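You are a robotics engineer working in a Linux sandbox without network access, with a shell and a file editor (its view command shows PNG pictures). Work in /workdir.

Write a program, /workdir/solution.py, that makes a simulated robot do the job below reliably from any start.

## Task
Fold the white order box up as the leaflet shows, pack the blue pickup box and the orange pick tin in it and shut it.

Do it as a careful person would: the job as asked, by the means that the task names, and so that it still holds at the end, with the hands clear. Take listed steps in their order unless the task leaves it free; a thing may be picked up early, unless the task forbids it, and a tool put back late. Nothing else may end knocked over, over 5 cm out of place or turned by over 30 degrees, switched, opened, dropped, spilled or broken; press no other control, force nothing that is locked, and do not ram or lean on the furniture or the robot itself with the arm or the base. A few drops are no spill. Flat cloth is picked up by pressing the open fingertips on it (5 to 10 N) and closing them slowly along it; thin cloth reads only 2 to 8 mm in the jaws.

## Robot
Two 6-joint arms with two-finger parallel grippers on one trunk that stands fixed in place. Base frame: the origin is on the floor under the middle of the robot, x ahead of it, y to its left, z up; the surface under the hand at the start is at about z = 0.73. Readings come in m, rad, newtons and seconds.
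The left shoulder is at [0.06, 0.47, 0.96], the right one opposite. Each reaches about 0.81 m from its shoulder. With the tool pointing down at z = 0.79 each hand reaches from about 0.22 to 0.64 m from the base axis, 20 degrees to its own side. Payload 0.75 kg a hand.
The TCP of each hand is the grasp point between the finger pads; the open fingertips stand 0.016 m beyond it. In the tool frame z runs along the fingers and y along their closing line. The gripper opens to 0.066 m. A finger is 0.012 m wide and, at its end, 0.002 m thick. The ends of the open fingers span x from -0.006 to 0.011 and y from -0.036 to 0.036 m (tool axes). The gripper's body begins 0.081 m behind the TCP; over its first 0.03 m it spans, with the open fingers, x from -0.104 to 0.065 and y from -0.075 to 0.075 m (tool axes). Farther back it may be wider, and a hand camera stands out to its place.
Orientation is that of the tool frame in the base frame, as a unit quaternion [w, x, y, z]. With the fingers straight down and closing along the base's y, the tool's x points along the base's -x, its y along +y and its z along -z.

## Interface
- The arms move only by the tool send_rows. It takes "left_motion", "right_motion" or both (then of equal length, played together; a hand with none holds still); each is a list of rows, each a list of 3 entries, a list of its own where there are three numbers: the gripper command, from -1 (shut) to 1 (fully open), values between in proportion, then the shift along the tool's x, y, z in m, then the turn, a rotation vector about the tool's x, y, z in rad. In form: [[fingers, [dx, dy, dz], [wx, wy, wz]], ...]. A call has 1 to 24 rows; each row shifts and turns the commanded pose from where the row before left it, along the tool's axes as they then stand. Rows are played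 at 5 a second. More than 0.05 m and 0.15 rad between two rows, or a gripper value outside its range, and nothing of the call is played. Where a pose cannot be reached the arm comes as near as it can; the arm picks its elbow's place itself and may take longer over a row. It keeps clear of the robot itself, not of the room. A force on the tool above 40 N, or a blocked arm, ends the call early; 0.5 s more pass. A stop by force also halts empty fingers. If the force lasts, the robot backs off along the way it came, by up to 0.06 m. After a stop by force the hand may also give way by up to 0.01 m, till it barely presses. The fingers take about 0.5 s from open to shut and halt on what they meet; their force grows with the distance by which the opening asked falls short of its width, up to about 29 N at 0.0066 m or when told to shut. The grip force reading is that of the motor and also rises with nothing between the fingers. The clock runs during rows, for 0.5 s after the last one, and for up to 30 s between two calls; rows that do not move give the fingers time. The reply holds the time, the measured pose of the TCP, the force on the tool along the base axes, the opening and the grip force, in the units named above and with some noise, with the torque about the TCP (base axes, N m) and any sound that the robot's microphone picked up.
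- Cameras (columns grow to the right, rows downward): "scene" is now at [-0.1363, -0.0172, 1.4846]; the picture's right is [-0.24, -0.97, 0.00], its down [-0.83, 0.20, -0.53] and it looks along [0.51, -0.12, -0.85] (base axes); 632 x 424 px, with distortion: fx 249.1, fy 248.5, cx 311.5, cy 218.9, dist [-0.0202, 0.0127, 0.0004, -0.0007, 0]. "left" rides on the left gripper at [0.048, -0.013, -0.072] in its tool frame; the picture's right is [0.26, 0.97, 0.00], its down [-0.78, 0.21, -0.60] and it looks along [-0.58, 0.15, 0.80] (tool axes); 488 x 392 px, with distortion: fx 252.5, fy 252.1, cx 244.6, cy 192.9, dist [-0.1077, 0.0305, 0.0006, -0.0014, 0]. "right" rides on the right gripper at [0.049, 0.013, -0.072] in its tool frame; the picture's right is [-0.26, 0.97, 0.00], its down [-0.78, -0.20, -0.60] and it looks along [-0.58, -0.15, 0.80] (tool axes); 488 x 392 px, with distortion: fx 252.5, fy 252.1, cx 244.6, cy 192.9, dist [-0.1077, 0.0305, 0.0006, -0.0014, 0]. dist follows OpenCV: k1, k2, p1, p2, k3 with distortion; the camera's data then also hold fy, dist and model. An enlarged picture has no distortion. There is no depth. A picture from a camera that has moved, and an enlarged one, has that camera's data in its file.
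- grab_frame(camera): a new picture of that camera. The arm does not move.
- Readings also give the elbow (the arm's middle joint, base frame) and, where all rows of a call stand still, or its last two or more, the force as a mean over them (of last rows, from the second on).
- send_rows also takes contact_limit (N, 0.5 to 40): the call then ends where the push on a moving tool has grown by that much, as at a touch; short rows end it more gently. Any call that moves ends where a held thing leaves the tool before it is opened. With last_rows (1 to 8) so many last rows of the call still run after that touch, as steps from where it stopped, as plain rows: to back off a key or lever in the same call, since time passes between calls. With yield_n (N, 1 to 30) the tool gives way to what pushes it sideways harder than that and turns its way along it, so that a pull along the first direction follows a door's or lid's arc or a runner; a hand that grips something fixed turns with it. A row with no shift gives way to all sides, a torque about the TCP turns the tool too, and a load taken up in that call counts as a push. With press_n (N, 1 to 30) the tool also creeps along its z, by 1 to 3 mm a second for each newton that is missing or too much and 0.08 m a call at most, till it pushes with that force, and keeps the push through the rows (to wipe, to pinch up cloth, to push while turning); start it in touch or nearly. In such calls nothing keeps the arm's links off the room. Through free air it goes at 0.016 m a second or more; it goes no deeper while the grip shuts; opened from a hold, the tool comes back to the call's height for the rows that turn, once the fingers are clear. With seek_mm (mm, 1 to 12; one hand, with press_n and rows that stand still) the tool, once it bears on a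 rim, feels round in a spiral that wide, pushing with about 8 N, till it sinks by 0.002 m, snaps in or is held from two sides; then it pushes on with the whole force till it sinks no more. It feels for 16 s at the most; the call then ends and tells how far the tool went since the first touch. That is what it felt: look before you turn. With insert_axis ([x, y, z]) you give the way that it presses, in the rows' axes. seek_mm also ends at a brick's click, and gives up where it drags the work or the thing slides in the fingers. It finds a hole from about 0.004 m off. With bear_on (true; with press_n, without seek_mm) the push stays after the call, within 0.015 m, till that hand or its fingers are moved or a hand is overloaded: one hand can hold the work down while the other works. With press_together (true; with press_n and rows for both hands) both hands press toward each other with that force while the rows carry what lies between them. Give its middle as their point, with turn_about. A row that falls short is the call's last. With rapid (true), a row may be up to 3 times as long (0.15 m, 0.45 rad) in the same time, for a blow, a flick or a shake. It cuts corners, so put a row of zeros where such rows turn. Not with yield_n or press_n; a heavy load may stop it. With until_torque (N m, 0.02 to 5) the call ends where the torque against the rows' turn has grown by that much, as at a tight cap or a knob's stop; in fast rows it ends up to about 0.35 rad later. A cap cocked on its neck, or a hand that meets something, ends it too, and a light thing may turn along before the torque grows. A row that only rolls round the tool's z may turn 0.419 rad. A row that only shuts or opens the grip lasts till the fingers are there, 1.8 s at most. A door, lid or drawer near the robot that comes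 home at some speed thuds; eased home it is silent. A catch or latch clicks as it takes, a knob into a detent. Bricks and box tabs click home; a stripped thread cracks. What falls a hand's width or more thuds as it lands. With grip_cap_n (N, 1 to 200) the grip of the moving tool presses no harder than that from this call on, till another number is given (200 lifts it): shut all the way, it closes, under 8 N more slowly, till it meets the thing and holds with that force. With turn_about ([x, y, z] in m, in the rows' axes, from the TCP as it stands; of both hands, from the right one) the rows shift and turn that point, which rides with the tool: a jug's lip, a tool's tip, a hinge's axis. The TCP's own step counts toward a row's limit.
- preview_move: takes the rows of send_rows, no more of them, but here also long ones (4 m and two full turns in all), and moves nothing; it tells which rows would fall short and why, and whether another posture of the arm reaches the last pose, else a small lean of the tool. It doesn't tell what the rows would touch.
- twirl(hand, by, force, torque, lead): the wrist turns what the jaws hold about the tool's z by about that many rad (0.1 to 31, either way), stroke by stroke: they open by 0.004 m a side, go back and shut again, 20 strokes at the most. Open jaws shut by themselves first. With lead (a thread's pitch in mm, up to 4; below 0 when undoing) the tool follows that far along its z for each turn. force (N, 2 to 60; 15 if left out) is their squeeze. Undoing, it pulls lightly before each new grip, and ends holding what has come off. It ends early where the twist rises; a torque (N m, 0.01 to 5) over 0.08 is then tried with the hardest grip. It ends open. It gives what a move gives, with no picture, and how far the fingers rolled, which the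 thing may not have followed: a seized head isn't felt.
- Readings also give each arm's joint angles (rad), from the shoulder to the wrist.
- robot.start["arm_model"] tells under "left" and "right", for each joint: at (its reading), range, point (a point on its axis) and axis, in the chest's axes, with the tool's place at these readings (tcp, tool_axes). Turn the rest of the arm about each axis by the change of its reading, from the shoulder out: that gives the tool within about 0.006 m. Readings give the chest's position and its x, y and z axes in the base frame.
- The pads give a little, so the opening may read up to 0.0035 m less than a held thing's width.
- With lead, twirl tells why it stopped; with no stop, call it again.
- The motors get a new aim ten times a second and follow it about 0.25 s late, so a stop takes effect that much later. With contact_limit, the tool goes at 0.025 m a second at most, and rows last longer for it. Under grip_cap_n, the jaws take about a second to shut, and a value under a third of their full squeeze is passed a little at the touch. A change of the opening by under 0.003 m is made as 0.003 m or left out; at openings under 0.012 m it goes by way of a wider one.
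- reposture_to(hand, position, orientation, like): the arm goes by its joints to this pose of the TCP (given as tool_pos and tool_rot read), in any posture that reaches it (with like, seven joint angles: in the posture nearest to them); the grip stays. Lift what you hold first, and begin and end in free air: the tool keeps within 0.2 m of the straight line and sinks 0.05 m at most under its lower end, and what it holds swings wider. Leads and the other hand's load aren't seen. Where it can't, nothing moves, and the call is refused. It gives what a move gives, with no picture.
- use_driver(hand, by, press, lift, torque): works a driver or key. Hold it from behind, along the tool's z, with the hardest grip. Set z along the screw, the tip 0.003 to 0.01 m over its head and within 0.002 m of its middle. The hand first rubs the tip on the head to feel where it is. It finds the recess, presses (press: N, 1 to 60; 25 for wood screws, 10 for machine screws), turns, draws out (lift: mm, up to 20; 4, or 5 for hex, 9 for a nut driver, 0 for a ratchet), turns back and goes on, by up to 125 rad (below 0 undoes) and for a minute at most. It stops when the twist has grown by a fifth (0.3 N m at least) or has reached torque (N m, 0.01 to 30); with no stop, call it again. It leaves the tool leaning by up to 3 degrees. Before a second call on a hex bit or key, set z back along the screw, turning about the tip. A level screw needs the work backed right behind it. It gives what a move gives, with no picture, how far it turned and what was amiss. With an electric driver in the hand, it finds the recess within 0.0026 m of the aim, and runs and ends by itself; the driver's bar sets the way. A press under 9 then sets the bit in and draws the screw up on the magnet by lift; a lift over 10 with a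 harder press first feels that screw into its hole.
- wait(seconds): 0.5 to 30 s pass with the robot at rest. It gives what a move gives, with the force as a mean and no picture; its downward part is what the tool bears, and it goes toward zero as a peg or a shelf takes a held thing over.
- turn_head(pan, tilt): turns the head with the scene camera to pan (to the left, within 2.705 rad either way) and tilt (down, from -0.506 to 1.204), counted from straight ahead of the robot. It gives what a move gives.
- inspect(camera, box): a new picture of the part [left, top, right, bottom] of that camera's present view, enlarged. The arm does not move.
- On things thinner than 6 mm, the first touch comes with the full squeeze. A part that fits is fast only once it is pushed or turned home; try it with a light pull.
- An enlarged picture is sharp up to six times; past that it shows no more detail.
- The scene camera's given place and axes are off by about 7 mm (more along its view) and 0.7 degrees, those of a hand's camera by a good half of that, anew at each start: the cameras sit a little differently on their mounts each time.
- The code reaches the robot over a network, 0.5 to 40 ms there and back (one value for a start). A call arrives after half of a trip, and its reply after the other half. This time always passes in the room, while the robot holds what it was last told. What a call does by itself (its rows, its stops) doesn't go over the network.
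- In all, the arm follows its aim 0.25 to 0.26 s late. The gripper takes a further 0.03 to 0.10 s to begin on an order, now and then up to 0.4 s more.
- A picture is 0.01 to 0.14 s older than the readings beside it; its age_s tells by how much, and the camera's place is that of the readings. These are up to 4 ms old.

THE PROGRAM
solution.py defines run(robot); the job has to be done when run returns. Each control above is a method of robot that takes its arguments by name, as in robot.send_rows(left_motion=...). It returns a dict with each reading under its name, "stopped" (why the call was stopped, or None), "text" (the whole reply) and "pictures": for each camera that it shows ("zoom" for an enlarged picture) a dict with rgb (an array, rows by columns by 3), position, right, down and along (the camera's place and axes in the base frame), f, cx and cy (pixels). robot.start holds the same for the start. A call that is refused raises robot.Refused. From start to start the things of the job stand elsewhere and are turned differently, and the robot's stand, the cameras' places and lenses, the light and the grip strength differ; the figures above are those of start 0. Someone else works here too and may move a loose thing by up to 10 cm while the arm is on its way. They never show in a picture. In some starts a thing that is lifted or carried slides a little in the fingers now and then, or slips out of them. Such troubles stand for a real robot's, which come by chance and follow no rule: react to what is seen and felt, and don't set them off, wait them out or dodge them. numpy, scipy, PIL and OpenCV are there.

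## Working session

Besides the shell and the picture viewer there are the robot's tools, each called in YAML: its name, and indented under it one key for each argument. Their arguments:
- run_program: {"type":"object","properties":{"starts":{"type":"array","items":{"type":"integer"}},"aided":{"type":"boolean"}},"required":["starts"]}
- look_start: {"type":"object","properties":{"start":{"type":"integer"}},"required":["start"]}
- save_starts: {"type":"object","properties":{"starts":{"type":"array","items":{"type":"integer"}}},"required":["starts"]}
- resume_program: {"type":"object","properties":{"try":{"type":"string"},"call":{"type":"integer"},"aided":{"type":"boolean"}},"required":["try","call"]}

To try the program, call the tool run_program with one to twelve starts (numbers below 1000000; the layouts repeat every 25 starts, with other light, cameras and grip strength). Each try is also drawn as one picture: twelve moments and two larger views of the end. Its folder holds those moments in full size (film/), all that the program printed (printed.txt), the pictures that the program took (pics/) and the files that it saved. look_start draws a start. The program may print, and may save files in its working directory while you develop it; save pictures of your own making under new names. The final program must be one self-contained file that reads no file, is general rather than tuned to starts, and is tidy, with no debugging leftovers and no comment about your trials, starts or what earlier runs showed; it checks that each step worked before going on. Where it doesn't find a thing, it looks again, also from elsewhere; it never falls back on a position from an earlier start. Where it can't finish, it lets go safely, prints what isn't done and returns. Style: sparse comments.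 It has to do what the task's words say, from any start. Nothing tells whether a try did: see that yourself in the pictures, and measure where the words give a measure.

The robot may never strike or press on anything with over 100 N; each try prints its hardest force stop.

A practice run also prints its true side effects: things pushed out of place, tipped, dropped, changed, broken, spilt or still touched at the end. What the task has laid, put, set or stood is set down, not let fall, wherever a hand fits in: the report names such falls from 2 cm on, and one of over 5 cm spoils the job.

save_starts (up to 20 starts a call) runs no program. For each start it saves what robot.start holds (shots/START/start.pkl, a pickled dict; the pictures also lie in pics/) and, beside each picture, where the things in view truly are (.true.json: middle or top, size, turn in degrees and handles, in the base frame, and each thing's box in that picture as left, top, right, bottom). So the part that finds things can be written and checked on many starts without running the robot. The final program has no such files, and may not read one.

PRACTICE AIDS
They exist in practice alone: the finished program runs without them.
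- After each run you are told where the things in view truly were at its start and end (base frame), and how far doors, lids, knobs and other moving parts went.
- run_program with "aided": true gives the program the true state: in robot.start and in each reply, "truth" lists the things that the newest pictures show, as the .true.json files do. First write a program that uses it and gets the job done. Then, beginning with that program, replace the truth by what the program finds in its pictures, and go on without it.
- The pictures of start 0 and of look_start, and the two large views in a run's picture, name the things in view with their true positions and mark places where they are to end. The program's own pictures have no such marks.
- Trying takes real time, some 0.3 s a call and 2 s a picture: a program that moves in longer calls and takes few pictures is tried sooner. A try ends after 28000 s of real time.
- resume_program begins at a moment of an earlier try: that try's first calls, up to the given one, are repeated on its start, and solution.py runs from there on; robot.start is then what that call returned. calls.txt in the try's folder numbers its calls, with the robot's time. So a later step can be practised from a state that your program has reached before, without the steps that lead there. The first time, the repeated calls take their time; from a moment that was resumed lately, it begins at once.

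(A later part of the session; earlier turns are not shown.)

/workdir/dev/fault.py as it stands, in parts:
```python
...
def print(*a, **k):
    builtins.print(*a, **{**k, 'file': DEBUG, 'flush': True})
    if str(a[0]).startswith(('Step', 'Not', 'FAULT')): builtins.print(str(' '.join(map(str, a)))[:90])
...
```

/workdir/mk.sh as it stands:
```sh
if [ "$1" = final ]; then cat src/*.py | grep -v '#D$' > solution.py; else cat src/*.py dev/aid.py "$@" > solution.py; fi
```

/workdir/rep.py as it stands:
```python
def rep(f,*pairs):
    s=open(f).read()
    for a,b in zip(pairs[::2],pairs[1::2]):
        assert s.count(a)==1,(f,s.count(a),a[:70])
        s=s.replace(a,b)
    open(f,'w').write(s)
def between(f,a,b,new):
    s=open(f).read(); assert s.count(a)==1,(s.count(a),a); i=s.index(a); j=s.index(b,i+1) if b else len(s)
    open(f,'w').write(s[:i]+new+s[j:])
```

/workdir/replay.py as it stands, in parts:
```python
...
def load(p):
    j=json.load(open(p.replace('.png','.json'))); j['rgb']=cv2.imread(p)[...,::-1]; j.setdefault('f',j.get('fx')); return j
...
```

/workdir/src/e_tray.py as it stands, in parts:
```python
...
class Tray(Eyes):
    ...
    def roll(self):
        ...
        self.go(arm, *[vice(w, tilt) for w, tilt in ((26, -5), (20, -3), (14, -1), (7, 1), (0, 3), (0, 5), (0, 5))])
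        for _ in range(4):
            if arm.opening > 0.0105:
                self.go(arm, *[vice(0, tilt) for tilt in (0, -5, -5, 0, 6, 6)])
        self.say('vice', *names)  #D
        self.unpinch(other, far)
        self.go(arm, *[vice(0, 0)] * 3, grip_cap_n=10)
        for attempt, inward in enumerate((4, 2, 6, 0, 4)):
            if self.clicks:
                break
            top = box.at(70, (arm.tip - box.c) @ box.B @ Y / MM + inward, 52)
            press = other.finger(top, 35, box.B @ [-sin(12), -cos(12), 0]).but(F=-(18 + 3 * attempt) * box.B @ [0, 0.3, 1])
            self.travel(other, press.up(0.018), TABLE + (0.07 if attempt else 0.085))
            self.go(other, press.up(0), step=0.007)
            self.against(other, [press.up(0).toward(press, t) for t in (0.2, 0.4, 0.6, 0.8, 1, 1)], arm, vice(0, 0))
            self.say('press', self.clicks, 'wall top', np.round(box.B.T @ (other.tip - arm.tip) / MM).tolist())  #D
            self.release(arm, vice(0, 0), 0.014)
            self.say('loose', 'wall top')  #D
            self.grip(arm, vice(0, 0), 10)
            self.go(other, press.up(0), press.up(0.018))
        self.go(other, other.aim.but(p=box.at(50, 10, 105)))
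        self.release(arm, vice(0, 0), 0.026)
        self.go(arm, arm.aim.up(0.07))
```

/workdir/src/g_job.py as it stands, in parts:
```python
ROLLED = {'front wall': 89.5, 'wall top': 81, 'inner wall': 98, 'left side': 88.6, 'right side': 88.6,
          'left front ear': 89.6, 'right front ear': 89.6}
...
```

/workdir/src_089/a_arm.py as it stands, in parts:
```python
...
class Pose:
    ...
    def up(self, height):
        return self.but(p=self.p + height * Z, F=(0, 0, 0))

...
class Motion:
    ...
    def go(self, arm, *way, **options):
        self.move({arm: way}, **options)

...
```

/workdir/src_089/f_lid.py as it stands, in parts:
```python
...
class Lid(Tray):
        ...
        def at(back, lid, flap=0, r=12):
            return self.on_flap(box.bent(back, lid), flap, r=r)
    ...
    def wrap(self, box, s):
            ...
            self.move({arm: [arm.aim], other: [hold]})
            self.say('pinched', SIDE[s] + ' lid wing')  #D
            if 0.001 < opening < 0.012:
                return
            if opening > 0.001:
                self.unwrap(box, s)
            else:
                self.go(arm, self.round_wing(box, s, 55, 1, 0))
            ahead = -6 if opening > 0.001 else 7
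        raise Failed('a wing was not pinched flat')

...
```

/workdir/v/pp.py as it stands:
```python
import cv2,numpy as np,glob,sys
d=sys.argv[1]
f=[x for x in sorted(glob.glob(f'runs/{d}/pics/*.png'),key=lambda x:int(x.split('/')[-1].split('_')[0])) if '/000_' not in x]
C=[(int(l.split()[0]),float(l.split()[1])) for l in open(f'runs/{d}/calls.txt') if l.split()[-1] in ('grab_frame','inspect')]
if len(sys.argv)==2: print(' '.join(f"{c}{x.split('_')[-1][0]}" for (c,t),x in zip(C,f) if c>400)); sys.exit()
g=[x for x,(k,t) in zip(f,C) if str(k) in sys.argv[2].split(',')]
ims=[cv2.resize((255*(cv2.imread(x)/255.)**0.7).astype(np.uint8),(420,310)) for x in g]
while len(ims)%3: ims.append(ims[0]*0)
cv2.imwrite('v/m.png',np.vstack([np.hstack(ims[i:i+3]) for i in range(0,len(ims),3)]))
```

```bash
cd /workdir && python - <<'E'
import pickle,glob
for d in sorted(glob.glob('runs/08[67]_start*')+glob.glob('runs/093_start*')):
    try: L=pickle.load(open(d+'/log.pkl','rb'))
    except Exception as e: print(d,e); continue
    w=[round(x[2]['angles'].get('wall top',0),1) for x in L if x[2] and x[2]['angles'].get('wall top',0)>50]
    o=[]
    for a in w:
        if not o or abs(a-o[-1])>0.4: o.append(a)
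    last=[x for x in L if x[2]][-1][2]['angles']
    print(d,o,{k:round(last.get(k,-1),1) for k in ('front wall','wall top','inner wall','left side','right side')})
E
python v/pp.py 093_start104 | tr '\n' ' ' | cut -c1-1500
```

```text
runs/086_start0 [80.4, 82.0] {'front wall': 89.5, 'wall top': 82.1, 'inner wall': 97.0, 'left side': 89.6, 'right side': 89.6}
runs/086_start12 [80.1, 80.6] {'front wall': 89.5, 'wall top': 80.7, 'inner wall': 98.4, 'left side': 89.6, 'right side': 89.6}
runs/086_start16 [80.4] {'front wall': 89.5, 'wall top': 80.3, 'inner wall': 98.7, 'left side': 89.6, 'right side': 89.6}
runs/086_start18 [80.4, 79.8] {'front wall': 89.5, 'wall top': 79.9, 'inner wall': 99.2, 'left side': 89.6, 'right side': 89.6}
runs/086_start19 [80.2, 81.6] {'front wall': 89.5, 'wall top': 81.7, 'inner wall': 97.4, 'left side': 89.6, 'right side': 89.6}
runs/086_start21 [Errno 2] No such file or directory: 'runs/086_start21/log.pkl'
runs/086_start23 [Errno 2] No such file or directory: 'runs/086_start23/log.pkl'
runs/086_start24 [83.1, 78.8] {'front wall': 89.6, 'wall top': 78.7, 'inner wall': 100.3, 'left side': 89.6, 'right side': 89.6}
runs/086_start5 [80.1, 81.2] {'front wall': 89.5, 'wall top': 81.3, 'inner wall': 97.8, 'left side': 89.6, 'right side': 89.6}
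runs/086_start8 [80.9, 80.0] {'front wall': 89.5, 'wall top': 80.1, 'inner wall': 99.0, 'left side': 89.6, 'right side': 89.6}
runs/087_start21 [80.9, 76.6, 75.8] {'front wall': 89.6, 'wall top': 75.7, 'inner wall': 103.2, 'left side': 89.6, 'right side': 89.6}
runs/087_start23 [86.7, 83.7] {'front wall': 89.5, 'wall top': 83.6, 'inner wall': 95.5, 'left side': 89.6, 'right side': 89.6}
runs/087_start51 [80.2, 81.0] {'front wall': 89.5, 'wall top': 81.1, 'inner wall': 98.1, 'left side': 89.6, 'right side': 89.6}
runs/087_start52 [80.5, 81.4] {'front wall': 89.5, 'wall top': 81.4, 'inner wall': 97.7, 'left side': 89.6, 'right side': 89.6}
runs/087_start53 [80.4, 81.2] {'front wall': 89.5, 'wall top': 81.3, 'inner wall': 97.8, 'left side': 89.6, 'right side': 89.6}
runs/087_start54 [80.3] {'front wall': 89.5, 'wall top': 80.6, 'inner wall': 98.4, 'left side': 89.6, 'right side': 89.6}
runs/087_start59 [80.1, 80.6] {'front wall': 89.5, 'wall top': 80.7, 'inner wall': 98.4, 'left side': 89.6, 'right side': 89.6}
runs/087_start61 [80.5, 81.1] {'front wall': 89.5, 'wall top': 81.2, 'inner wall': 98.0, 'left side': 89.6, 'right side': 89.6}
runs/087_start64 [89.0, 87.3] {'front wall': 89.4, 'wall top': 87.2, 'inner wall': 92.0, 'left side': 89.6, 'right side': 89.6}
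runs/087_start65 [81.1, 80.6] {'front wall': 89.5, 'wall top': 80.7, 'inner wall': 98.3, 'left side': 89.6, 'right side': 89.6}
runs/087_start70 [87.4, 85.2] {'front wall': 89.4, 'wall top': 85.2, 'inner wall': 94.0, 'left side': 89.6, 'right side': 89.6}
runs/087_start72 [80.1, 81.1] {'front wall': 89.5, 'wall top': 81.2, 'inner wall': 97.9, 'left side': 89.6, 'right side': 89.6}
runs/093_start101 [83.9] {'front wall': 89.5, 'wall top': 83.7, 'inner wall': 95.4, 'left side': 88.9, 'right side': 88.9}
runs/093_start104 [81.3, 76.9] {'front wall': 89.6, 'wall top': 76.9, 'inner wall': 102.0, 'left side': 88.7, 'right side': 88.7}
runs/093_start109 [84.2, 83.5] {'front wall': 89.5, 'wall top': 83.5, 'inner wall': 95.7, 'left side': 88.9, 'right side': 89.3}
422s 427s 430s 451l 452r 453z 472l 473r 474z 485s 498s 501s 554s 561l 562r 563z 564z 565z 576s 621s 624s 679s 686l 687r 688z 689z 690z 691l 692r 693z 
```

```bash
cd /workdir && cat > v/p.py <<'E'
from rep import *
rep('src/e_tray.py', """            if self.clicks:
                break
            top = box.at(70""", """            clicked = self.clicks
            top = box.at(70""",
"""            self.go(other, press.up(0), press.up(0.018))
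""", """            self.go(other, press.up(0), press.up(0.018))
            # The press after the click seats the tabs to their full depth.
            if clicked:
                break
""")
rep('src/f_lid.py', "ahead = -6 if opening > 0.001 else 7", "ahead = 7 if opening < 0.001 and rest < 85 else -6")
E
PYTHONPATH=. python v/p.py && python res.py 093_start104 make_front make_wings && python mock.py 10 2>&1 | cut -c1-200 | grep -E "UNRE|TOO|Err|FAIL|line|Not done|broken" | head -5; rm -f log.pkl state.pkl
```

```text
calls [315]
UNREACH left 1 ['make_front:1466', 'roll:1033', 'tip_tray:1020'] [0.617 0.15  0.762] reach 0.603 plate 0.332 [-0.5  1.3  0.4 -0.   1.3 -0.4]
UNREACH left 3 ['make_front:1466', 'roll:1033', 'tip_tray:1022', 'pinch:1003'] [0.612 0.149 0.736] reach 0.598 plate 0.326 [-0.5  1.3  0.5 -0.   1.2 -0.4]
UNREACH left 4 ['make_front:1466', 'roll:1033', 'tip_tray:1022', 'pinch:1004', 'grip:286'] [0.595 0.163 0.689] reach 0.580 plate 0.308 [-0.5  1.2  0.8 -0.   0.9 -0.4]
UNREACH left 5 ['make_front:1466', 'roll:1033', 'tip_tray:1023'] [0.61  0.165 0.707] reach 0.604 plate 0.329 [-0.5  1.4  0.3 -0.   1.3 -0.4]
UNREACH left 6 ['make_front:1466', 'roll:1033', 'tip_tray:1025'] [0.652 0.169 0.755] reach 0.731 plate 0.415 [-0.4  1.4  0.2 -0.2  1.9 -0.4]
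```

resume_program:
  try: "093_start104"
  call: 315
  aided: true

```text
start 104: the program ran to its end; ended at 524 s after 162 calls; force stops 0; side effects: none; picture: runs/094_start104/film.png
truly, at the start (base frame, m): white order box middle [0.418, 0.097, 0.731], turned 10.0 degrees; blue pickup box middle [0.538, -0.286, 0.749], turned -108.0 degrees; white order box inside top [0.418, 0.098, 0.733], turned 10.0 degrees; orange pick tin middle [0.457, -0.255, 0.747], turned -116.0 degrees; white order box back wall middle [0.397, 0.217, 0.731], turned to -0.0 degrees (shut 90.0, open 0.0); white order box left back ear middle [0.282, 0.196, 0.731], turned to 0.0 degrees (shut 90.0, open 0.0); white order box left side middle [0.303, 0.076, 0.731], turned to 0.0 degrees (shut 90.0, open 0.0); order board middle [0.499, -0.271, 0.734], turned -111.0 degrees; white order box inner wall middle [0.449, -0.079, 0.731], turned to 0.0 degrees (shut 90.0, open 0.0); white order box left front ear middle [0.324, -0.044, 0.731], turned to -0.0 degrees (shut 90.0, open 0.0); white order box right back ear middle [0.511, 0.236, 0.731], turned to 0.0 degrees (shut 90.0, open 0.0); white order box wall top middle [0.444, -0.051, 0.731], turned to -0.0 degrees (shut 90.0, open 0.0); white order box right side middle [0.533, 0.117, 0.731], turned to 0.0 degrees (shut 90.0, open 0.0); white order box lid middle [0.376, 0.331, 0.731], turned to 0.0 degrees (shut 90.0, open 0.0); white order box front wall middle [0.439, -0.023, 0.731], turned to -0.0 degrees (shut 90.0, open 0.0); white order box left lid wing middle [0.271, 0.316, 0.731], turned to 0.0 degrees (shut 90.0, open 0.0)
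truly, at the end (base frame, m): white order box middle [0.352, 0.016, 0.731], turned -87.0 degrees; blue pickup box middle [0.538, -0.286, 0.749], turned -108.0 degrees; white order box inside top [0.354, 0.016, 0.733], turned -87.0 degrees; orange pick tin middle [0.457, -0.255, 0.747], turned -116.0 degrees; white order box right lid wing middle [0.484, -0.084, 0.86], turned to 1.3 degrees (shut 90.0, open 0.0); white order box right side middle [0.357, -0.076, 0.757], turned to 89.4 degrees (shut 90.0, open 0.0); order board middle [0.499, -0.271, 0.734], turned -111.0 degrees; white order box right back ear middle [0.45, -0.042, 0.757], turned to 87.7 degrees (shut 90.0, open 0.0); white order box wall top middle [0.259, 0.011, 0.782], turned to 87.5 degrees (shut 90.0, open 0.0); white order box lid flap middle [0.472, 0.023, 0.969], turned to -2.0 degrees (shut 90.0, open 0.0); white order box inner wall middle [0.262, 0.011, 0.757], turned to 91.7 degrees (shut 90.0, open 0.0); white order box front wall middle [0.255, 0.011, 0.757], turned to 89.4 degrees (shut 90.0, open 0.0); white order box lid middle [0.479, 0.023, 0.857], turned to 51.3 degrees (shut 90.0, open 0.0); white order box back wall middle [0.467, 0.022, 0.749], turned to 42.5 degrees (shut 90.0, open 0.0); white order box left lid wing middle [0.473, 0.129, 0.86], turned to 1.3 degrees (shut 90.0, open 0.0); white order box left side middle [0.347, 0.108, 0.757], turned to 89.4 degrees (shut 90.0, open 0.0)
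truly, parts that move: white order box back wall turns from 90 (shut) to 0 (open) degrees: -0 at the start, -3.2 to 90.5 on the way, 42.5 at the end; white order box left back ear turns from 90 (shut) to 0 (open) degrees: 0 at the start, -0.4 to 166.5 on the way, 87.2 at the end; white order box left side turns from 90 (shut) to 0 (open) degrees: 0 at the start, 0 to 134.4 on the way, 89.4 at the end; white order box inner wall turns from 90 (shut) to 0 (open) degrees: 0 at the start, 0 to 110.3 on the way, 91.7 at the end; white order box left front ear turns from 90 (shut) to 0 (open) degrees: -0 at the start, -1.4 to 164.3 on the way, 89.6 at the end; white order box right back ear turns from 90 (shut) to 0 (open) degrees: 0 at the start, -2.3 to 168.4 on the way, 87.7 at the end; white order box wall top turns from 90 (shut) to 0 (open) degrees: -0 at the start, -0.1 to 97.3 on the way, 87.5 at the end; white order box right side turns from 90 (shut) to 0 (open) degrees: 0 at the start, 0 to 135.8 on the way, 89.4 at the end
 tipped LS92 FW40 w3/0;
[340] 398 100 -6 LS90 FW14; over FW90 WT59 IW13 w3/57; down FW89 WT97 IW56 LFE90 RFE90 w3/33; vice FW90 WT70 IW110 w3/9;   heard: click, click
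 press 2 WT81 [89.0, 2.0, 42.0] w0/9; loose WT87 w0/14; press 2 WT90 [94.0, 1.0, 46.0] w0/9; loose WT91 w0/14;
[418] 408 96 -7  !WT92-10 !IW88+10; gripped ? L-2 LF1 w2/8; A BW90 L24 LF0 w2/9; B ? L102 LF-16 -5 6 w2/8;
[474] 351 11 -88 BW44 L50;  at 474 ['begin:1608']
Not done: wings, flap, packing, shutting (stop)
```

```bash
cd /workdir && cat > v/p.py <<'E'
from rep import *
rep('src/g_job.py', "'wall top': 81, 'inner wall': 98", "'wall top': 87, 'inner wall': 92")
E
PYTHONPATH=. python v/p.py && sh mk.sh && python mock.py 10 2>&1 | cut -c1-200 | grep -E "UNRE|TOO|Err|FAIL|line|Not done|broken" | head -5; rm -f log.pkl state.pkl; sh mk.sh final && python -m py_compile solution.py && rm -rf src_095 && cp -r src src_095 && grep -c "#D" solution.py
```

```text
0
```

run_program:
  starts: [112,113,114,115,116,117,118,119,120,121,122,123]
  aided: false

```text
start 112: the program ran to its end; ended at 878 s after 876 calls; force stops 0; side effects: none; picture: runs/095_start112/film.png
truly, at the start (base frame, m): white order box middle [0.404, 0.08, 0.731], turned 20.0 degrees; blue pickup box middle [0.461, -0.291, 0.749], turned 123.0 degrees; white order box inside top [0.404, 0.081, 0.733], turned 20.0 degrees; orange pick tin middle [0.536, -0.248, 0.747], turned 115.0 degrees; white order box left side middle [0.295, 0.04, 0.731], turned to 0.0 degrees (shut 90.0, open 0.0); white order box left back ear middle [0.253, 0.154, 0.731], turned to 0.0 degrees (shut 90.0, open 0.0); white order box left front ear middle [0.337, -0.075, 0.731], turned to -0.0 degrees (shut 90.0, open 0.0); white order box back wall middle [0.362, 0.194, 0.731], turned to -0.0 degrees (shut 90.0, open 0.0); white order box front wall middle [0.446, -0.035, 0.731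], turned to -0.0 degrees (shut 90.0, open 0.0); white order box wall top middle [0.456, -0.061, 0.731], turned to -0.0 degrees (shut 90.0, open 0.0); white order box inner wall middle [0.465, -0.088, 0.731], turned to 0.0 degrees (shut 90.0, open 0.0); white order box left lid wing middle [0.221, 0.27, 0.731], turned to 0.0 degrees (shut 90.0, open 0.0); white order box right side middle [0.514, 0.12, 0.731], turned to 0.0 degrees (shut 90.0, open 0.0); white order box lid middle [0.322, 0.304, 0.731], turned to -0.0 degrees (shut 90.0, open 0.0); white order box right back ear middle [0.472, 0.234, 0.731], turned to 0.0 degrees (shut 90.0, open 0.0); white order box right front ear middle [0.556, 0.005, 0.731], turned to -0.0 degrees (shut 90.0, open 0.0)
truly, at the end (base frame, m): white order box middle [0.376, 0.02, 0.731], turned -9.0 degrees; white order box wall top middle [0.362, -0.072, 0.782], turned to 79.0 degrees (shut 90.0, open 0.0); white order box front wall middle [0.361, -0.076, 0.757], turned to 89.5 degrees (shut 90.0, open 0.0); order board middle [0.497, -0.27, 0.734], turned 120.0 degrees; white order box inner wall middle [0.362, -0.069, 0.758], turned to 100.0 degrees (shut 90.0, open 0.0); white order box lid flap middle [0.363, -0.064, 0.754], turned to 85.4 degrees (shut 90.0, open 0.0); white order box lid middle [0.377, 0.027, 0.778], turned to 94.4 degrees (shut 90.0, open 0.0); white order box left side middle [0.286, 0.034, 0.757], turned to 89.6 degrees (shut 90.0, open 0.0); white order box left lid wing middle [0.295, 0.037, 0.759], turned to 102.6 degrees (shut 90.0, open 0.0); white order box right lid wing middle [0.459, 0.011, 0.759], turned to 102.5 degrees (shut 90.0, open 0.0); white order box right side middle [0.467,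 0.006, 0.757], turned to 89.6 degrees (shut 90.0, open 0.0); white order box back wall middle [0.391, 0.116, 0.757], turned to 87.7 degrees (shut 90.0, open 0.0)
truly, parts that move: white order box left side turns from 90 (shut) to 0 (open) degrees: 0 at the start, 0 to 135.4 on the way, 89.6 at the end; white order box left back ear turns from 90 (shut) to 0 (open) degrees: 0 at the start, -1.5 to 168 on the way, 89.8 at the end; white order box left front ear turns from 90 (shut) to 0 (open) degrees: -0 at the start, -1.6 to 165.2 on the way, 89.6 at the end; white order box back wall turns from 90 (shut) to 0 (open) degrees: -0 at the start, -3 to 90.5 on the way, 87.7 at the end; white order box front wall turns from 90 (shut) to 0 (open) degrees: -0 at the start, -0 to 90.5 on the way, 89.5 at the end; white order box wall top turns from 90 (shut) to 0 (open) degrees: -0 at the start, -0.1 to 86.1 on the way, 79 at the end; white order box inner wall turns from 90 (shut) to 0 (open) degrees: 0 at the start, 0 to 111.8 on the way, 100 at the end; white order box left lid wing turns from 90 (shut) to 0 (open) degrees: 0 at the start, -0.2 to 172 on the way, 102.6 at the end

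start 113: the program ran to its end; ended at 880 s after 865 calls; force stops 0; side effects: none; picture: runs/095_start113/film.png
truly, at the start (base frame, m): white order box middle [0.442, 0.041, 0.731], turned -17.0 degrees; blue pickup box middle [0.422, -0.302, 0.749], turned -22.0 degrees; white order box inside top [0.443, 0.043, 0.733], turned -17.0 degrees; orange pick tin middle [0.385, -0.38, 0.747], turned -30.0 degrees; white order box left side middle [0.331, 0.075, 0.731], turned to 0.0 degrees (shut 90.0, open 0.0); white order box left front ear middle [0.295, -0.042, 0.731], turned to -0.0 degrees (shut 90.0, open 0.0); white order box front wall middle [0.406, -0.075, 0.731], turned to -0.0 degrees (shut 90.0, open 0.0); white order box wall top middle [0.398, -0.103, 0.731], turned to -0.0 degrees (shut 90.0, open 0.0); white order box left back ear middle [0.367, 0.191, 0.731], turned to 0.0 degrees (shut 90.0, open 0.0); white order box inner wall middle [0.39, -0.129, 0.731], turned to 0.0 degrees (shut 90.0, open 0.0); white order box back wall middle [0.478, 0.157, 0.731], turned to -0.0 degrees (shut 90.0, open 0.0); order board middle [0.404, -0.34, 0.734], turned -25.0 degrees; white order box right side middle [0.554, 0.007, 0.731], turned to 0.0 degrees (shut 90.0, open 0.0); white order box right front ear middle [0.517, -0.11, 0.731], turned to -0.0 degrees (shut 90.0, open 0.0); white order box right back ear middle [0.589, 0.122, 0.731], turned to 0.0 degrees (shut 90.0, open 0.0); white order box left lid wing middle [0.412, 0.303, 0.731], turned to 0.0 degrees (shut 90.0, open 0.0)
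truly, at the end (base frame, m): white order box middle [0.379, 0.022, 0.731], turned -9.0 degrees; order board middle [0.404, -0.339, 0.734], turned -25.0 degrees; white order box wall top middle [0.365, -0.071, 0.782], turned to 88.7 degrees (shut 90.0, open 0.0); white order box front wall middle [0.364, -0.074, 0.757], turned to 89.4 degrees (shut 90.0, open 0.0); white order box left front ear middle [0.303, -0.061, 0.757], turned to 89.6 degrees (shut 90.0, open 0.0); white order box inner wall middle [0.365, -0.067, 0.757], turned to 90.4 degrees (shut 90.0, open 0.0); white order box lid flap middle [0.366, -0.063, 0.754], turned to 85.4 degrees (shut 90.0, open 0.0); white order box lid middle [0.38, 0.029, 0.778], turned to 94.4 degrees (shut 90.0, open 0.0); white order box left side middle [0.288, 0.036, 0.757], turned to 89.6 degrees (shut 90.0, open 0.0); white order box left lid wing middle [0.298, 0.039, 0.759], turned to 102.6 degrees (shut 90.0, open 0.0); white order box right lid wing middle [0.461, 0.013, 0.759], turned to 102.6 degrees (shut 90.0, open 0.0); white order box right side middle [0.469, 0.008, 0.757], turned to 89.6 degrees (shut 90.0, open 0.0); white order box back wall middle [0.394, 0.118, 0.757], turned to 87.7 degrees (shut 90.0, open 0.0); yellow band t-shirt middle [0.705, 0.514, 0.765], its own corners (two of the hem, then the upper outer ends) [[0.701, 0.433, 0.732], [0.682, 0.509, 0.731], [0.803, 0.53, 0.731], [0.632, 0.453, 0.733]], the middle of its top edge [0.758, 0.606, 0.732], 17% lying open
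truly, parts that move: white order box left side turns from 90 (shut) to 0 (open) degrees: 0 at the start, 0 to 134.7 on the way, 89.6 at the end; white order box left front ear turns from 90 (shut) to 0 (open) degrees: -0 at the start, -1.4 to 168.2 on the way, 89.6 at the end; white order box front wall turns from 90 (shut) to 0 (open) degrees: -0 at the start, -0 to 90.6 on the way, 89.4 at the end; white order box wall top turns from 90 (shut) to 0 (open) degrees: -0 at the start, -0.1 to 97.8 on the way, 88.7 at the end; white order box left back ear turns from 90 (shut) to 0 (open) degrees: 0 at the start, -1.3 to 167.7 on the way, 89.5 at the end; white order box inner wall turns from 90 (shut) to 0 (open) degrees: 0 at the start, 0 to 110 on the way, 90.4 at the end; white order box back wall turns from 90 (shut) to 0 (open) degrees: -0 at the start, -3.2 to 90.5 on the way, 87.7 at the end; white order box right side turns from 90 (shut) to 0 (open) degrees: 0 at the start, 0 to 131.7 on the way, 89.6 at the end

start 114: the program ran to its end; ended at 879 s after 874 calls; force stops 0; side effects: none; picture: runs/095_start114/film.png
truly, at the start (base frame, m): white order box middle [0.416, 0.069, 0.731], turned -7.0 degrees; blue pickup box middle [0.453, -0.248, 0.749], turned 21.0 degrees; white order box inside top [0.416, 0.071, 0.733], turned -7.0 degrees; orange pick tin middle [0.48, -0.33, 0.747], turned 13.0 degrees; white order box left side middle [0.3, 0.082, 0.731], turned to 0.0 degrees (shut 90.0, open 0.0); white order box left front ear middle [0.286, -0.04, 0.731], turned to -0.0 degrees (shut 90.0, open 0.0); order board middle [0.466, -0.288, 0.734], turned 18.0 degrees; white order box front wall middle [0.402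, -0.052, 0.731], turned to -0.0 degrees (shut 90.0, open 0.0); white order box left back ear middle [0.314, 0.203, 0.731], turned to 0.0 degrees (shut 90.0, open 0.0); white order box inner wall middle [0.396, -0.108, 0.731], turned to 0.0 degrees (shut 90.0, open 0.0); white order box wall top middle [0.399, -0.08, 0.731], turned to -0.0 degrees (shut 90.0, open 0.0); white order box back wall middle [0.43, 0.19, 0.731], turned to -0.0 degrees (shut 90.0, open 0.0); white order box right side middle [0.532, 0.056, 0.731], turned to 0.0 degrees (shut 90.0, open 0.0); white order box right front ear middle [0.518, -0.066, 0.731], turned to -0.0 degrees (shut 90.0, open 0.0); white order box left lid wing middle [0.338, 0.321, 0.731], turned to 0.0 degrees (shut 90.0, open 0.0); white order box right back ear middle [0.546, 0.176, 0.731], turned to 0.0 degrees (shut 90.0, open 0.0)
truly, at the end (base frame, m): white order box middle [0.375, 0.036, 0.731], turned -10.0 degrees; order board middle [0.466, -0.288, 0.734], turned 18.0 degrees; white order box wall top middle [0.359, -0.056, 0.782], turned to 86.3 degrees (shut 90.0, open 0.0); white order box front wall middle [0.358, -0.059, 0.757], turned to 89.4 degrees (shut 90.0, open 0.0); white order box left front ear middle [0.297, -0.045, 0.757], turned to 89.6 degrees (shut 90.0, open 0.0); white order box inner wall middle [0.36, -0.052, 0.757], turned to 92.9 degrees (shut 90.0, open 0.0); white order box lid flap middle [0.36, -0.048, 0.754], turned to 85.3 degrees (shut 90.0, open 0.0); white order box lid middle [0.376, 0.043, 0.778], turned to 94.4 degrees (shut 90.0, open 0.0); white order box left side middle [0.285, 0.052, 0.757], turned to 89.6 degrees (shut 90.0, open 0.0); white order box left lid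 wing middle [0.294, 0.054, 0.759], turned to 102.7 degrees (shut 90.0, open 0.0); white order box right lid wing middle [0.457, 0.026, 0.759], turned to 102.7 degrees (shut 90.0, open 0.0); white order box right side middle [0.465, 0.02, 0.757], turned to 89.6 degrees (shut 90.0, open 0.0); white order box back wall middle [0.392, 0.132, 0.757], turned to 87.7 degrees (shut 90.0, open 0.0)
truly, parts that move: white order box left side turns from 90 (shut) to 0 (open) degrees: 0 at the start, 0 to 138.7 on the way, 89.6 at the end; white order box left front ear turns from 90 (shut) to 0 (open) degrees: -0 at the start, -7.5 to 166.9 on the way, 89.6 at the end; white order box front wall turns from 90 (shut) to 0 (open) degrees: -0 at the start, -0 to 90.6 on the way, 89.4 at the end; white order box left back ear turns from 90 (shut) to 0 (open) degrees: 0 at the start, -7.5 to 168 on the way, 89.5 at the end; white order box inner wall turns from 90 (shut) to 0 (open) degrees: 0 at the start, 0 to 110.4 on the way, 92.9 at the end; white order box wall top turns from 90 (shut) to 0 (open) degrees: -0 at the start, -0.1 to 98.1 on the way, 86.3 at the end; white order box back wall turns from 90 (shut) to 0 (open) degrees: -0 at the start, -2.8 to 90.5 on the way, 87.7 at the end; white order box right side turns from 90 (shut) to 0 (open) degrees: 0 at the start, 0 to 134.9 on the way, 89.6 at the end

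start 115: the program ran to its end; ended at 866 s after 872 calls; force stops 0; side effects: none; picture: runs/095_start115/film.png
truly, at the start (base frame, m): white order box middle [0.453, 0.127, 0.731], turned -6.0 degrees; blue pickup box middle [0.388, -0.248, 0.749], turned 149.0 degrees; white order box inside top [0.453, 0.129, 0.733], turned -6.0 degrees; orange pick tin middle [0.437, -0.176, 0.747], turned 141.0 degrees; order board middle [0.412, -0.213, 0.734], turned 146.0 degrees; white order box left side middle [0.337, 0.139, 0.731], turned to 0.0 degrees (shut 90.0, open 0.0); white order box inner wall middle [0.436, -0.05, 0.731], turned to 0.0 degrees (shut 90.0, open 0.0); white order box left front ear middle [0.325, 0.017, 0.731], turned to -0.0 degrees (shut 90.0, open 0.0); white order box left back ear middle [0.349, 0.259, 0.731], turned to 0.0 degrees (shut 90.0, open 0.0); white order box wall top middle [0.438, -0.022, 0.731], turned to -0.0 degrees (shut 90.0, open 0.0); white order box front wall middle [0.441, 0.006, 0.731], turned to -0.0 degrees (shut 90.0, open 0.0); white order box back wall middle [0.465, 0.249, 0.731], turned to -0.0 degrees (shut 90.0, open 0.0); white order box right front ear middle [0.557, -0.006, 0.731], turned to -0.0 degrees (shut 90.0, open 0.0); white order box right side middle [0.569, 0.116, 0.731], turned to 0.0 degrees (shut 90.0, open 0.0); white order box left lid wing middle [0.37, 0.378, 0.731], turned to 0.0 degrees (shut 90.0, open 0.0); white order box right back ear middle [0.58, 0.237, 0.731], turned to 0.0 degrees (shut 90.0, open 0.0)
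truly, at the end (base frame, m): white order box middle [0.371, 0.024, 0.731], turned -8.0 degrees; order board middle [0.43, -0.21, 0.734], turned 141.0 degrees; white order box wall top middle [0.358, -0.069, 0.782], turned to 80.8 degrees (shut 90.0, open 0.0); white order box front wall middle [0.357, -0.072, 0.757], turned to 89.5 degrees (shut 90.0, open 0.0); white order box inner wall middle [0.358, -0.065, 0.758], turned to 98.3 degrees (shut 90.0, open 0.0); white order box left front ear middle [0.296, -0.06, 0.757], turned to 89.6 degrees (shut 90.0, open 0.0); white order box lid flap middle [0.359, -0.06, 0.754], turned to 85.4 degrees (shut 90.0, open 0.0); white order box lid middle [0.372, 0.031, 0.778], turned to 94.4 degrees (shut 90.0, open 0.0); white order box left side middle [0.28, 0.036, 0.757], turned to 89.6 degrees (shut 90.0, open 0.0); white order box left lid wing middle [0.289, 0.04, 0.759], turned to 102.6 degrees (shut 90.0, open 0.0); white order box right lid wing middle [0.453, 0.017, 0.759], turned to 102.6 degrees (shut 90.0, open 0.0); white order box right side middle [0.461, 0.011, 0.757], turned to 89.6 degrees (shut 90.0, open 0.0); white order box back wall middle [0.384, 0.121, 0.757], turned to 87.7 degrees (shut 90.0, open 0.0)
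truly, parts that move: white order box left side turns from 90 (shut) to 0 (open) degrees: 0 at the start, 0 to 139.7 on the way, 89.6 at the end; white order box inner wall turns from 90 (shut) to 0 (open) degrees: 0 at the start, 0 to 111.8 on the way, 98.3 at the end; white order box left front ear turns from 90 (shut) to 0 (open) degrees: -0 at the start, -9.5 to 167.6 on the way, 89.6 at the end; white order box left back ear turns from 90 (shut) to 0 (open) degrees: 0 at the start, -9.5 to 169.9 on the way, 89.7 at the end; white order box wall top turns from 90 (shut) to 0 (open) degrees: -0 at the start, -0.1 to 87.7 on the way, 80.8 at the end; white order box front wall turns from 90 (shut) to 0 (open) degrees: -0 at the start, -0 to 90.5 on the way, 89.5 at the end; white order box back wall turns from 90 (shut) to 0 (open) degrees: -0 at the start, -2.8 to 90.5 on the way, 87.7 at the end; white order box right front ear turns from 90 (shut) to 0 (open) degrees: -0 at the start, -2.6 to 166.7 on the way, 89.6 at the end

start 116: the program ran to its end; ended at 905 s after 878 calls; force stops 0; side effects: none; picture: runs/095_start116/film.png
truly, at the start (base frame, m): white order box middle [0.442, 0.045, 0.731], turned -3.0 degrees; blue pickup box middle [0.517, -0.267, 0.749], turned 10.0 degrees; white order box inside top [0.442, 0.046, 0.733], turned -3.0 degrees; orange pick tin middle [0.528, -0.353, 0.747], turned 2.0 degrees; white order box left side middle [0.325, 0.05, 0.731], turned to 0.0 degrees (shut 90.0, open 0.0); white order box left back ear middle [0.331, 0.172, 0.731], turned to 0.0 degrees (shut 90.0, open 0.0); white order box inner wall middle [0.433, -0.133, 0.731], turned to 0.0 degrees (shut 90.0, open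 0.0); white order box back wall middle [0.448, 0.166, 0.731], turned to -0.0 degrees (shut 90.0, open 0.0); white order box left front ear middle [0.319, -0.072, 0.731], turned to -0.0 degrees (shut 90.0, open 0.0); order board middle [0.522, -0.309, 0.734], turned 7.0 degrees; white order box wall top middle [0.434, -0.105, 0.731], turned to -0.0 degrees (shut 90.0, open 0.0); white order box front wall middle [0.436, -0.077, 0.731], turned to -0.0 degrees (shut 90.0, open 0.0); white order box right side middle [0.558, 0.039, 0.731], turned to 0.0 degrees (shut 90.0, open 0.0); white order box left lid wing middle [0.347, 0.291, 0.731], turned to 0.0 degrees (shut 90.0, open 0.0); white order box lid middle [0.453, 0.283, 0.731], turned to 0.0 degrees (shut 90.0, open 0.0); white order box right back ear middle [0.564, 0.16, 0.731], turned to 0.0 degrees (shut 90.0, open 0.0)
truly, at the end (base frame, m): white order box middle [0.376, 0.028, 0.731], turned -7.0 degrees; white order box wall top middle [0.364, -0.065, 0.782], turned to 88.3 degrees (shut 90.0, open 0.0); white order box front wall middle [0.364, -0.069, 0.757], turned to 89.4 degrees (shut 90.0, open 0.0); white order box inner wall middle [0.365, -0.061, 0.757], turned to 90.9 degrees (shut 90.0, open 0.0); white order box lid flap middle [0.365, -0.057, 0.754], turned to 85.4 degrees (shut 90.0, open 0.0); order board middle [0.522, -0.308, 0.734], turned 7.0 degrees; white order box lid middle [0.377, 0.035, 0.778], turned to 94.4 degrees (shut 90.0, open 0.0); white order box left side middle [0.285, 0.039, 0.757], turned to 89.6 degrees (shut 90.0, open 0.0); white order box left lid wing middle [0.294, 0.042, 0.759], turned to 102.6 degrees (shut 90.0, open 0.0); white order box right lid wing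 middle [0.458, 0.022, 0.759], turned to 102.5 degrees (shut 90.0, open 0.0); white order box right side middle [0.467, 0.016, 0.757], turned to 89.6 degrees (shut 90.0, open 0.0); white order box back wall middle [0.388, 0.125, 0.757], turned to 87.7 degrees (shut 90.0, open 0.0)
truly, parts that move: white order box left side turns from 90 (shut) to 0 (open) degrees: 0 at the start, 0 to 140.6 on the way, 89.6 at the end; white order box left back ear turns from 90 (shut) to 0 (open) degrees: 0 at the start, -12.2 to 167 on the way, 89.5 at the end; white order box inner wall turns from 90 (shut) to 0 (open) degrees: 0 at the start, 0 to 110.2 on the way, 90.9 at the end; white order box back wall turns from 90 (shut) to 0 (open) degrees: -0 at the start, -2.9 to 90.5 on the way, 87.7 at the end; white order box left front ear turns from 90 (shut) to 0 (open) degrees: -0 at the start, -12.3 to 166.1 on the way, 89.6 at the end; white order box wall top turns from 90 (shut) to 0 (open) degrees: -0 at the start, -0.1 to 98.5 on the way, 88.3 at the end; white order box front wall turns from 90 (shut) to 0 (open) degrees: -0 at the start, -0 to 90.5 on the way, 89.4 at the end; white order box right side turns from 90 (shut) to 0 (open) degrees: 0 at the start, 0 to 134.3 on the way, 89.6 at the end

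start 117: the program ran to its end; ended at 970 s after 978 calls; force stops 0; side effects: none; picture: runs/095_start117/film.png
truly, at the start (base frame, m): white order box middle [0.387, 0.028, 0.731], turned 10.0 degrees; blue pickup box middle [0.446, -0.284, 0.749], turned 40.0 degrees; white order box inside top [0.387, 0.03, 0.733], turned 10.0 degrees; orange pick tin middle [0.498, -0.353, 0.747], turned 32.0 degrees; order board middle [0.471, -0.317, 0.734], turned 37.0 degrees; white order box inner wall middle [0.417, -0.147, 0.731], turned to 0.0 degrees (shut 90.0, open 0.0); white order box left side middle [0.272, 0.008, 0.731], turned to 0.0 degrees (shut 90.0, open 0.0); white order box wall top middle [0.413, -0.12, 0.731], turned to -0.0 degrees (shut 90.0, open 0.0); white order box front wall middle [0.408, -0.092, 0.731], turned to -0.0 degrees (shut 90.0, open 0.0); white order box left back ear middle [0.252, 0.128, 0.731], turned to 0.0 degrees (shut 90.0, open 0.0); white order box left front ear middle [0.293, -0.112, 0.731], turned to -0.0 degrees (shut 90.0, open 0.0); white order box back wall middle [0.367, 0.148, 0.731], turned to -0.0 degrees (shut 90.0, open 0.0); white order box right front ear middle [0.523, -0.073, 0.731], turned to -0.0 degrees (shut 90.0, open 0.0); white order box right side middle [0.502, 0.048, 0.731], turned to 0.0 degrees (shut 90.0, open 0.0); white order box left lid wing middle [0.241, 0.248, 0.731], turned to 0.0 degrees (shut 90.0, open 0.0); white order box right back ear middle [0.481, 0.167, 0.731], turned to 0.0 degrees (shut 90.0, open 0.0)
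truly, at the end (base frame, m): order board middle [0.471, -0.317, 0.734], turned 37.0 degrees; white order box wall top middle [0.366, -0.058, 0.782], turned to 86.2 degrees (shut 90.0, open 0.0); white order box front wall middle [0.366, -0.061, 0.757], turned to 89.4 degrees (shut 90.0, open 0.0); white order box inner wall middle [0.367, -0.054, 0.757], turned to 93.0 degrees (shut 90.0, open 0.0); white order box left front ear middle [0.305, -0.046, 0.757], turned to 89.6 degrees (shut 90.0, open 0.0); white order box lid flap middle [0.368, -0.049, 0.754], turned to 85.4 degrees (shut 90.0, open 0.0); white order box lid middle [0.386, 0.041, 0.778], turned to 94.4 degrees (shut 90.0, open 0.0); white order box left side middle [0.294, 0.052, 0.757], turned to 89.6 degrees (shut 90.0, open 0.0); white order box left lid wing middle [0.304, 0.054, 0.759], turned to 102.7 degrees (shut 90.0, open 0.0); white order box right side middle [0.474, 0.017, 0.757], turned to 89.6 degrees (shut 90.0, open 0.0); white order box right lid wing middle [0.466, 0.023, 0.759], turned to 102.6 degrees (shut 90.0, open 0.0); white order box back wall middle [0.403, 0.13, 0.757], turned to 87.7 degrees (shut 90.0, open 0.0); yellow band t-shirt middle [0.705, 0.514, 0.765], its own corners (two of the hem, then the upper outer ends) [[0.7, 0.433, 0.732], [0.682, 0.509, 0.731], [0.803, 0.53, 0.731], [0.632, 0.453, 0.733]], the middle of its top edge [0.758, 0.606, 0.732], 17% lying open
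truly, parts that move: white order box inner wall turns from 90 (shut) to 0 (open) degrees: 0 at the start, 0 to 109.8 on the way, 93 at the end; white order box left side turns from 90 (shut) to 0 (open) degrees: 0 at the start, 0 to 138.3 on the way, 89.6 at the end; white order box wall top turns from 90 (shut) to 0 (open) degrees: -0 at the start, -0.1 to 97.3 on the way, 86.2 at the end; white order box front wall turns from 90 (shut) to 0 (open) degrees: -0 at the start, -0 to 90.5 on the way, 89.4 at the end; white order box left back ear turns from 90 (shut) to 0 (open) degrees: 0 at the start, -6.6 to 168.3 on the way, 89.7 at the end; white order box left front ear turns from 90 (shut) to 0 (open) degrees: -0 at the start, -6.7 to 167.6 on the way, 89.6 at the end; white order box back wall turns from 90 (shut) to 0 (open) degrees: -0 at the start, -3 to 90.5 on the way, 87.7 at the end; white order box right front ear turns from 90 (shut) to 0 (open) degrees: -0 at the start, -1.2 to 171.9 on the way, 89.6 at the end
Step broken off: the orange pick tin was not gripped

start 118: the program ran to its end; ended at 867 s after 860 calls; force stops 0; side effects: none; picture: runs/095_start118/film.png
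truly, at the start (base frame, m): white order box middle [0.374, 0.107, 0.731], turned -21.0 degrees; blue pickup box middle [0.51, -0.252, 0.749], turned -117.0 degrees; white order box inside top [0.375, 0.109, 0.733], turned -21.0 degrees; orange pick tin middle [0.435, -0.209, 0.747], turned -125.0 degrees; white order box inner wall middle [0.31, -0.059, 0.731], turned to 0.0 degrees (shut 90.0, open 0.0); white order box left side middle [0.266, 0.149, 0.731], turned to 0.0 degrees (shut 90.0, open 0.0); white order box left front ear middle [0.221, 0.035, 0.731], turned to -0.0 degrees (shut 90.0, open 0.0); white order box wall top middle [0.32, -0.033, 0.731], turned to -0.0 degrees (shut 90.0, open 0.0); white order box front wall middle [0.33, -0.007, 0.731], turned to -0.0 degrees (shut 90.0, open 0.0); white order box right front ear middle [0.438, -0.049, 0.731], turned to -0.0 degrees (shut 90.0, open 0.0); order board middle [0.474, -0.231, 0.734], turned -120.0 degrees; white order box left back ear middle [0.31, 0.262, 0.731], turned to 0.0 degrees (shut 90.0, open 0.0); white order box back wall middle [0.418, 0.22, 0.731], turned to -0.0 degrees (shut 90.0, open 0.0); white order box right side middle [0.483, 0.065, 0.731], turned to 0.0 degrees (shut 90.0, open 0.0); white order box right back ear middle [0.527, 0.178, 0.731], turned to 0.0 degrees (shut 90.0, open 0.0); white order box left lid wing middle [0.362, 0.371, 0.731], turned to 0.0 degrees (shut 90.0, open 0.0)
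truly, at the end (base frame, m): order board middle [0.474, -0.231, 0.734], turned -120.0 degrees; white order box wall top middle [0.373, -0.061, 0.782], turned to 87.1 degrees (shut 90.0, open 0.0); white order box front wall middle [0.373, -0.064, 0.757], turned to 89.4 degrees (shut 90.0, open 0.0); white order box left front ear middle [0.312, -0.05, 0.757], turned to 89.6 degrees (shut 90.0, open 0.0); white order box inner wall middle [0.374, -0.057, 0.757], turned to 92.1 degrees (shut 90.0, open 0.0); white order box lid flap middle [0.375, -0.052, 0.754], turned to 85.4 degrees (shut 90.0, open 0.0); white order box lid middle [0.39, 0.039, 0.778], turned to 94.4 degrees (shut 90.0, open 0.0); white order box left side middle [0.298, 0.047, 0.757], turned to 89.6 degrees (shut 90.0, open 0.0); white order box left lid wing middle [0.308, 0.05, 0.759], turned to 102.6 degrees (shut 90.0, open 0.0); white order box right lid wing middle [0.471, 0.022, 0.759], turned to 102.6 degrees (shut 90.0, open 0.0); white order box right side middle [0.479, 0.016, 0.757], turned to 89.6 degrees (shut 90.0, open 0.0); white order box back wall middle [0.405, 0.128, 0.757], turned to 87.7 degrees (shut 90.0, open 0.0)
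truly, parts that move: white order box inner wall turns from 90 (shut) to 0 (open) degrees: 0 at the start, 0 to 110.3 on the way, 92.1 at the end; white order box left side turns from 90 (shut) to 0 (open) degrees: 0 at the start, 0 to 136 on the way, 89.6 at the end; white order box left front ear turns from 90 (shut) to 0 (open) degrees: -0 at the start, -2.6 to 167 on the way, 89.6 at the end; white order box wall top turns from 90 (shut) to 0 (open) degrees: -0 at the start, -0.1 to 98.5 on the way, 87.1 at the end; white order box front wall turns from 90 (shut) to 0 (open) degrees: -0 at the start, -0 to 90.5 on the way, 89.4 at the end; white order box right front ear turns from 90 (shut) to 0 (open) degrees: -0 at the start, -1.4 to 169.1 on the way, 89.6 at the end; white order box left back ear turns from 90 (shut) to 0 (open) degrees: 0 at the start, -2.6 to 167.1 on the way, 89.6 at the end; white order box back wall turns from 90 (shut) to 0 (open) degrees: -0 at the start, -3 to 90.5 on the way, 87.7 at the end

start 119: the program ran to its end; ended at 893 s after 891 calls; force stops 0; side effects: none; picture: runs/095_start119/film.png
truly, at the start (base frame, m): white order box middle [0.341, 0.061, 0.731], turned 12.0 degrees; blue pickup box middle [0.416, -0.263, 0.749], turned -26.0 degrees; white order box inside top [0.341, 0.063, 0.733], turned 12.0 degrees; orange pick tin middle [0.375, -0.339, 0.747], turned -34.0 degrees; white order box right side middle [0.455, 0.086, 0.731], turned to 0.0 degrees (shut 90.0, open 0.0); white order box front wall middle [0.367, -0.058, 0.731], turned to -0.0 degrees (shut 90.0, open 0.0); white order box back wall middle [0.315, 0.18, 0.731], turned to -0.0 degrees (shut 90.0, open 0.0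); white order box left side middle [0.227, 0.036, 0.731], turned to 0.0 degrees (shut 90.0, open 0.0); white order box wall top middle [0.373, -0.086, 0.731], turned to -0.0 degrees (shut 90.0, open 0.0); white order box right front ear middle [0.481, -0.034, 0.731], turned to -0.0 degrees (shut 90.0, open 0.0); white order box right back ear middle [0.429, 0.204, 0.731], turned to 0.0 degrees (shut 90.0, open 0.0); white order box left front ear middle [0.253, -0.084, 0.731], turned to -0.0 degrees (shut 90.0, open 0.0); white order box inner wall middle [0.379, -0.113, 0.731], turned to 0.0 degrees (shut 90.0, open 0.0); order board middle [0.396, -0.3, 0.734], turned -29.0 degrees; white order box lid middle [0.29, 0.294, 0.731], turned to 0.0 degrees (shut 90.0, open 0.0); white order box right lid wing middle [0.393, 0.32, 0.731], turned to 0.0 degrees (shut 90.0, open 0.0)
truly, at the end (base frame, m): white order box middle [0.371, 0.023, 0.731], turned -9.0 degrees; order board middle [0.396, -0.299, 0.734], turned -29.0 degrees; white order box wall top middle [0.356, -0.069, 0.782], turned to 86.0 degrees (shut 90.0, open 0.0); white order box front wall middle [0.355, -0.073, 0.757], turned to 89.4 degrees (shut 90.0, open 0.0); white order box left front ear middle [0.294, -0.059, 0.757], turned to 89.6 degrees (shut 90.0, open 0.0); white order box inner wall middle [0.357, -0.066, 0.757], turned to 93.2 degrees (shut 90.0, open 0.0); white order box lid flap middle [0.357, -0.061, 0.754], turned to 85.4 degrees (shut 90.0, open 0.0); white order box lid middle [0.372, 0.03, 0.778], turned to 94.4 degrees (shut 90.0, open 0.0); white order box left side middle [0.281, 0.038, 0.757], turned to 89.6 degrees (shut 90.0, open 0.0); white order box left lid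 wing middle [0.29, 0.041, 0.759], turned to 102.7 degrees (shut 90.0, open 0.0); white order box right lid wing middle [0.453, 0.014, 0.759], turned to 102.6 degrees (shut 90.0, open 0.0); white order box right side middle [0.462, 0.008, 0.757], turned to 89.6 degrees (shut 90.0, open 0.0); yellow band t-shirt middle [0.655, 0.564, 0.765], its own corners (two of the hem, then the upper outer ends) [[0.65, 0.483, 0.732], [0.632, 0.559, 0.731], [0.753, 0.58, 0.731], [0.582, 0.503, 0.733]], the middle of its top edge [0.708, 0.656, 0.732], 17% lying open; white order box back wall middle [0.387, 0.119, 0.757], turned to 87.7 degrees (shut 90.0, open 0.0)
truly, parts that move: white order box right side turns from 90 (shut) to 0 (open) degrees: 0 at the start, 0 to 134.3 on the way, 89.6 at the end; white order box front wall turns from 90 (shut) to 0 (open) degrees: -0 at the start, -0 to 90.5 on the way, 89.4 at the end; white order box back wall turns from 90 (shut) to 0 (open) degrees: -0 at the start, -2.8 to 90.5 on the way, 87.7 at the end; white order box left side turns from 90 (shut) to 0 (open) degrees: 0 at the start, 0 to 138 on the way, 89.6 at the end; white order box wall top turns from 90 (shut) to 0 (open) degrees: -0 at the start, -0.1 to 98.3 on the way, 86 at the end; white order box right front ear turns from 90 (shut) to 0 (open) degrees: -0 at the start, -1.2 to 167.6 on the way, 89.6 at the end; white order box right back ear turns from 90 (shut) to 0 (open) degrees: 0 at the start, -0.3 to 168.4 on the way, 89.7 at the end; white order box left front ear turns from 90 (shut) to 0 (open) degrees: -0 at the start, -6.1 to 167.1 on the way, 89.6 at the end

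start 120: the program ran to its end; ended at 884 s after 890 calls; force stops 0; side effects: none; picture: runs/095_start120/film.png
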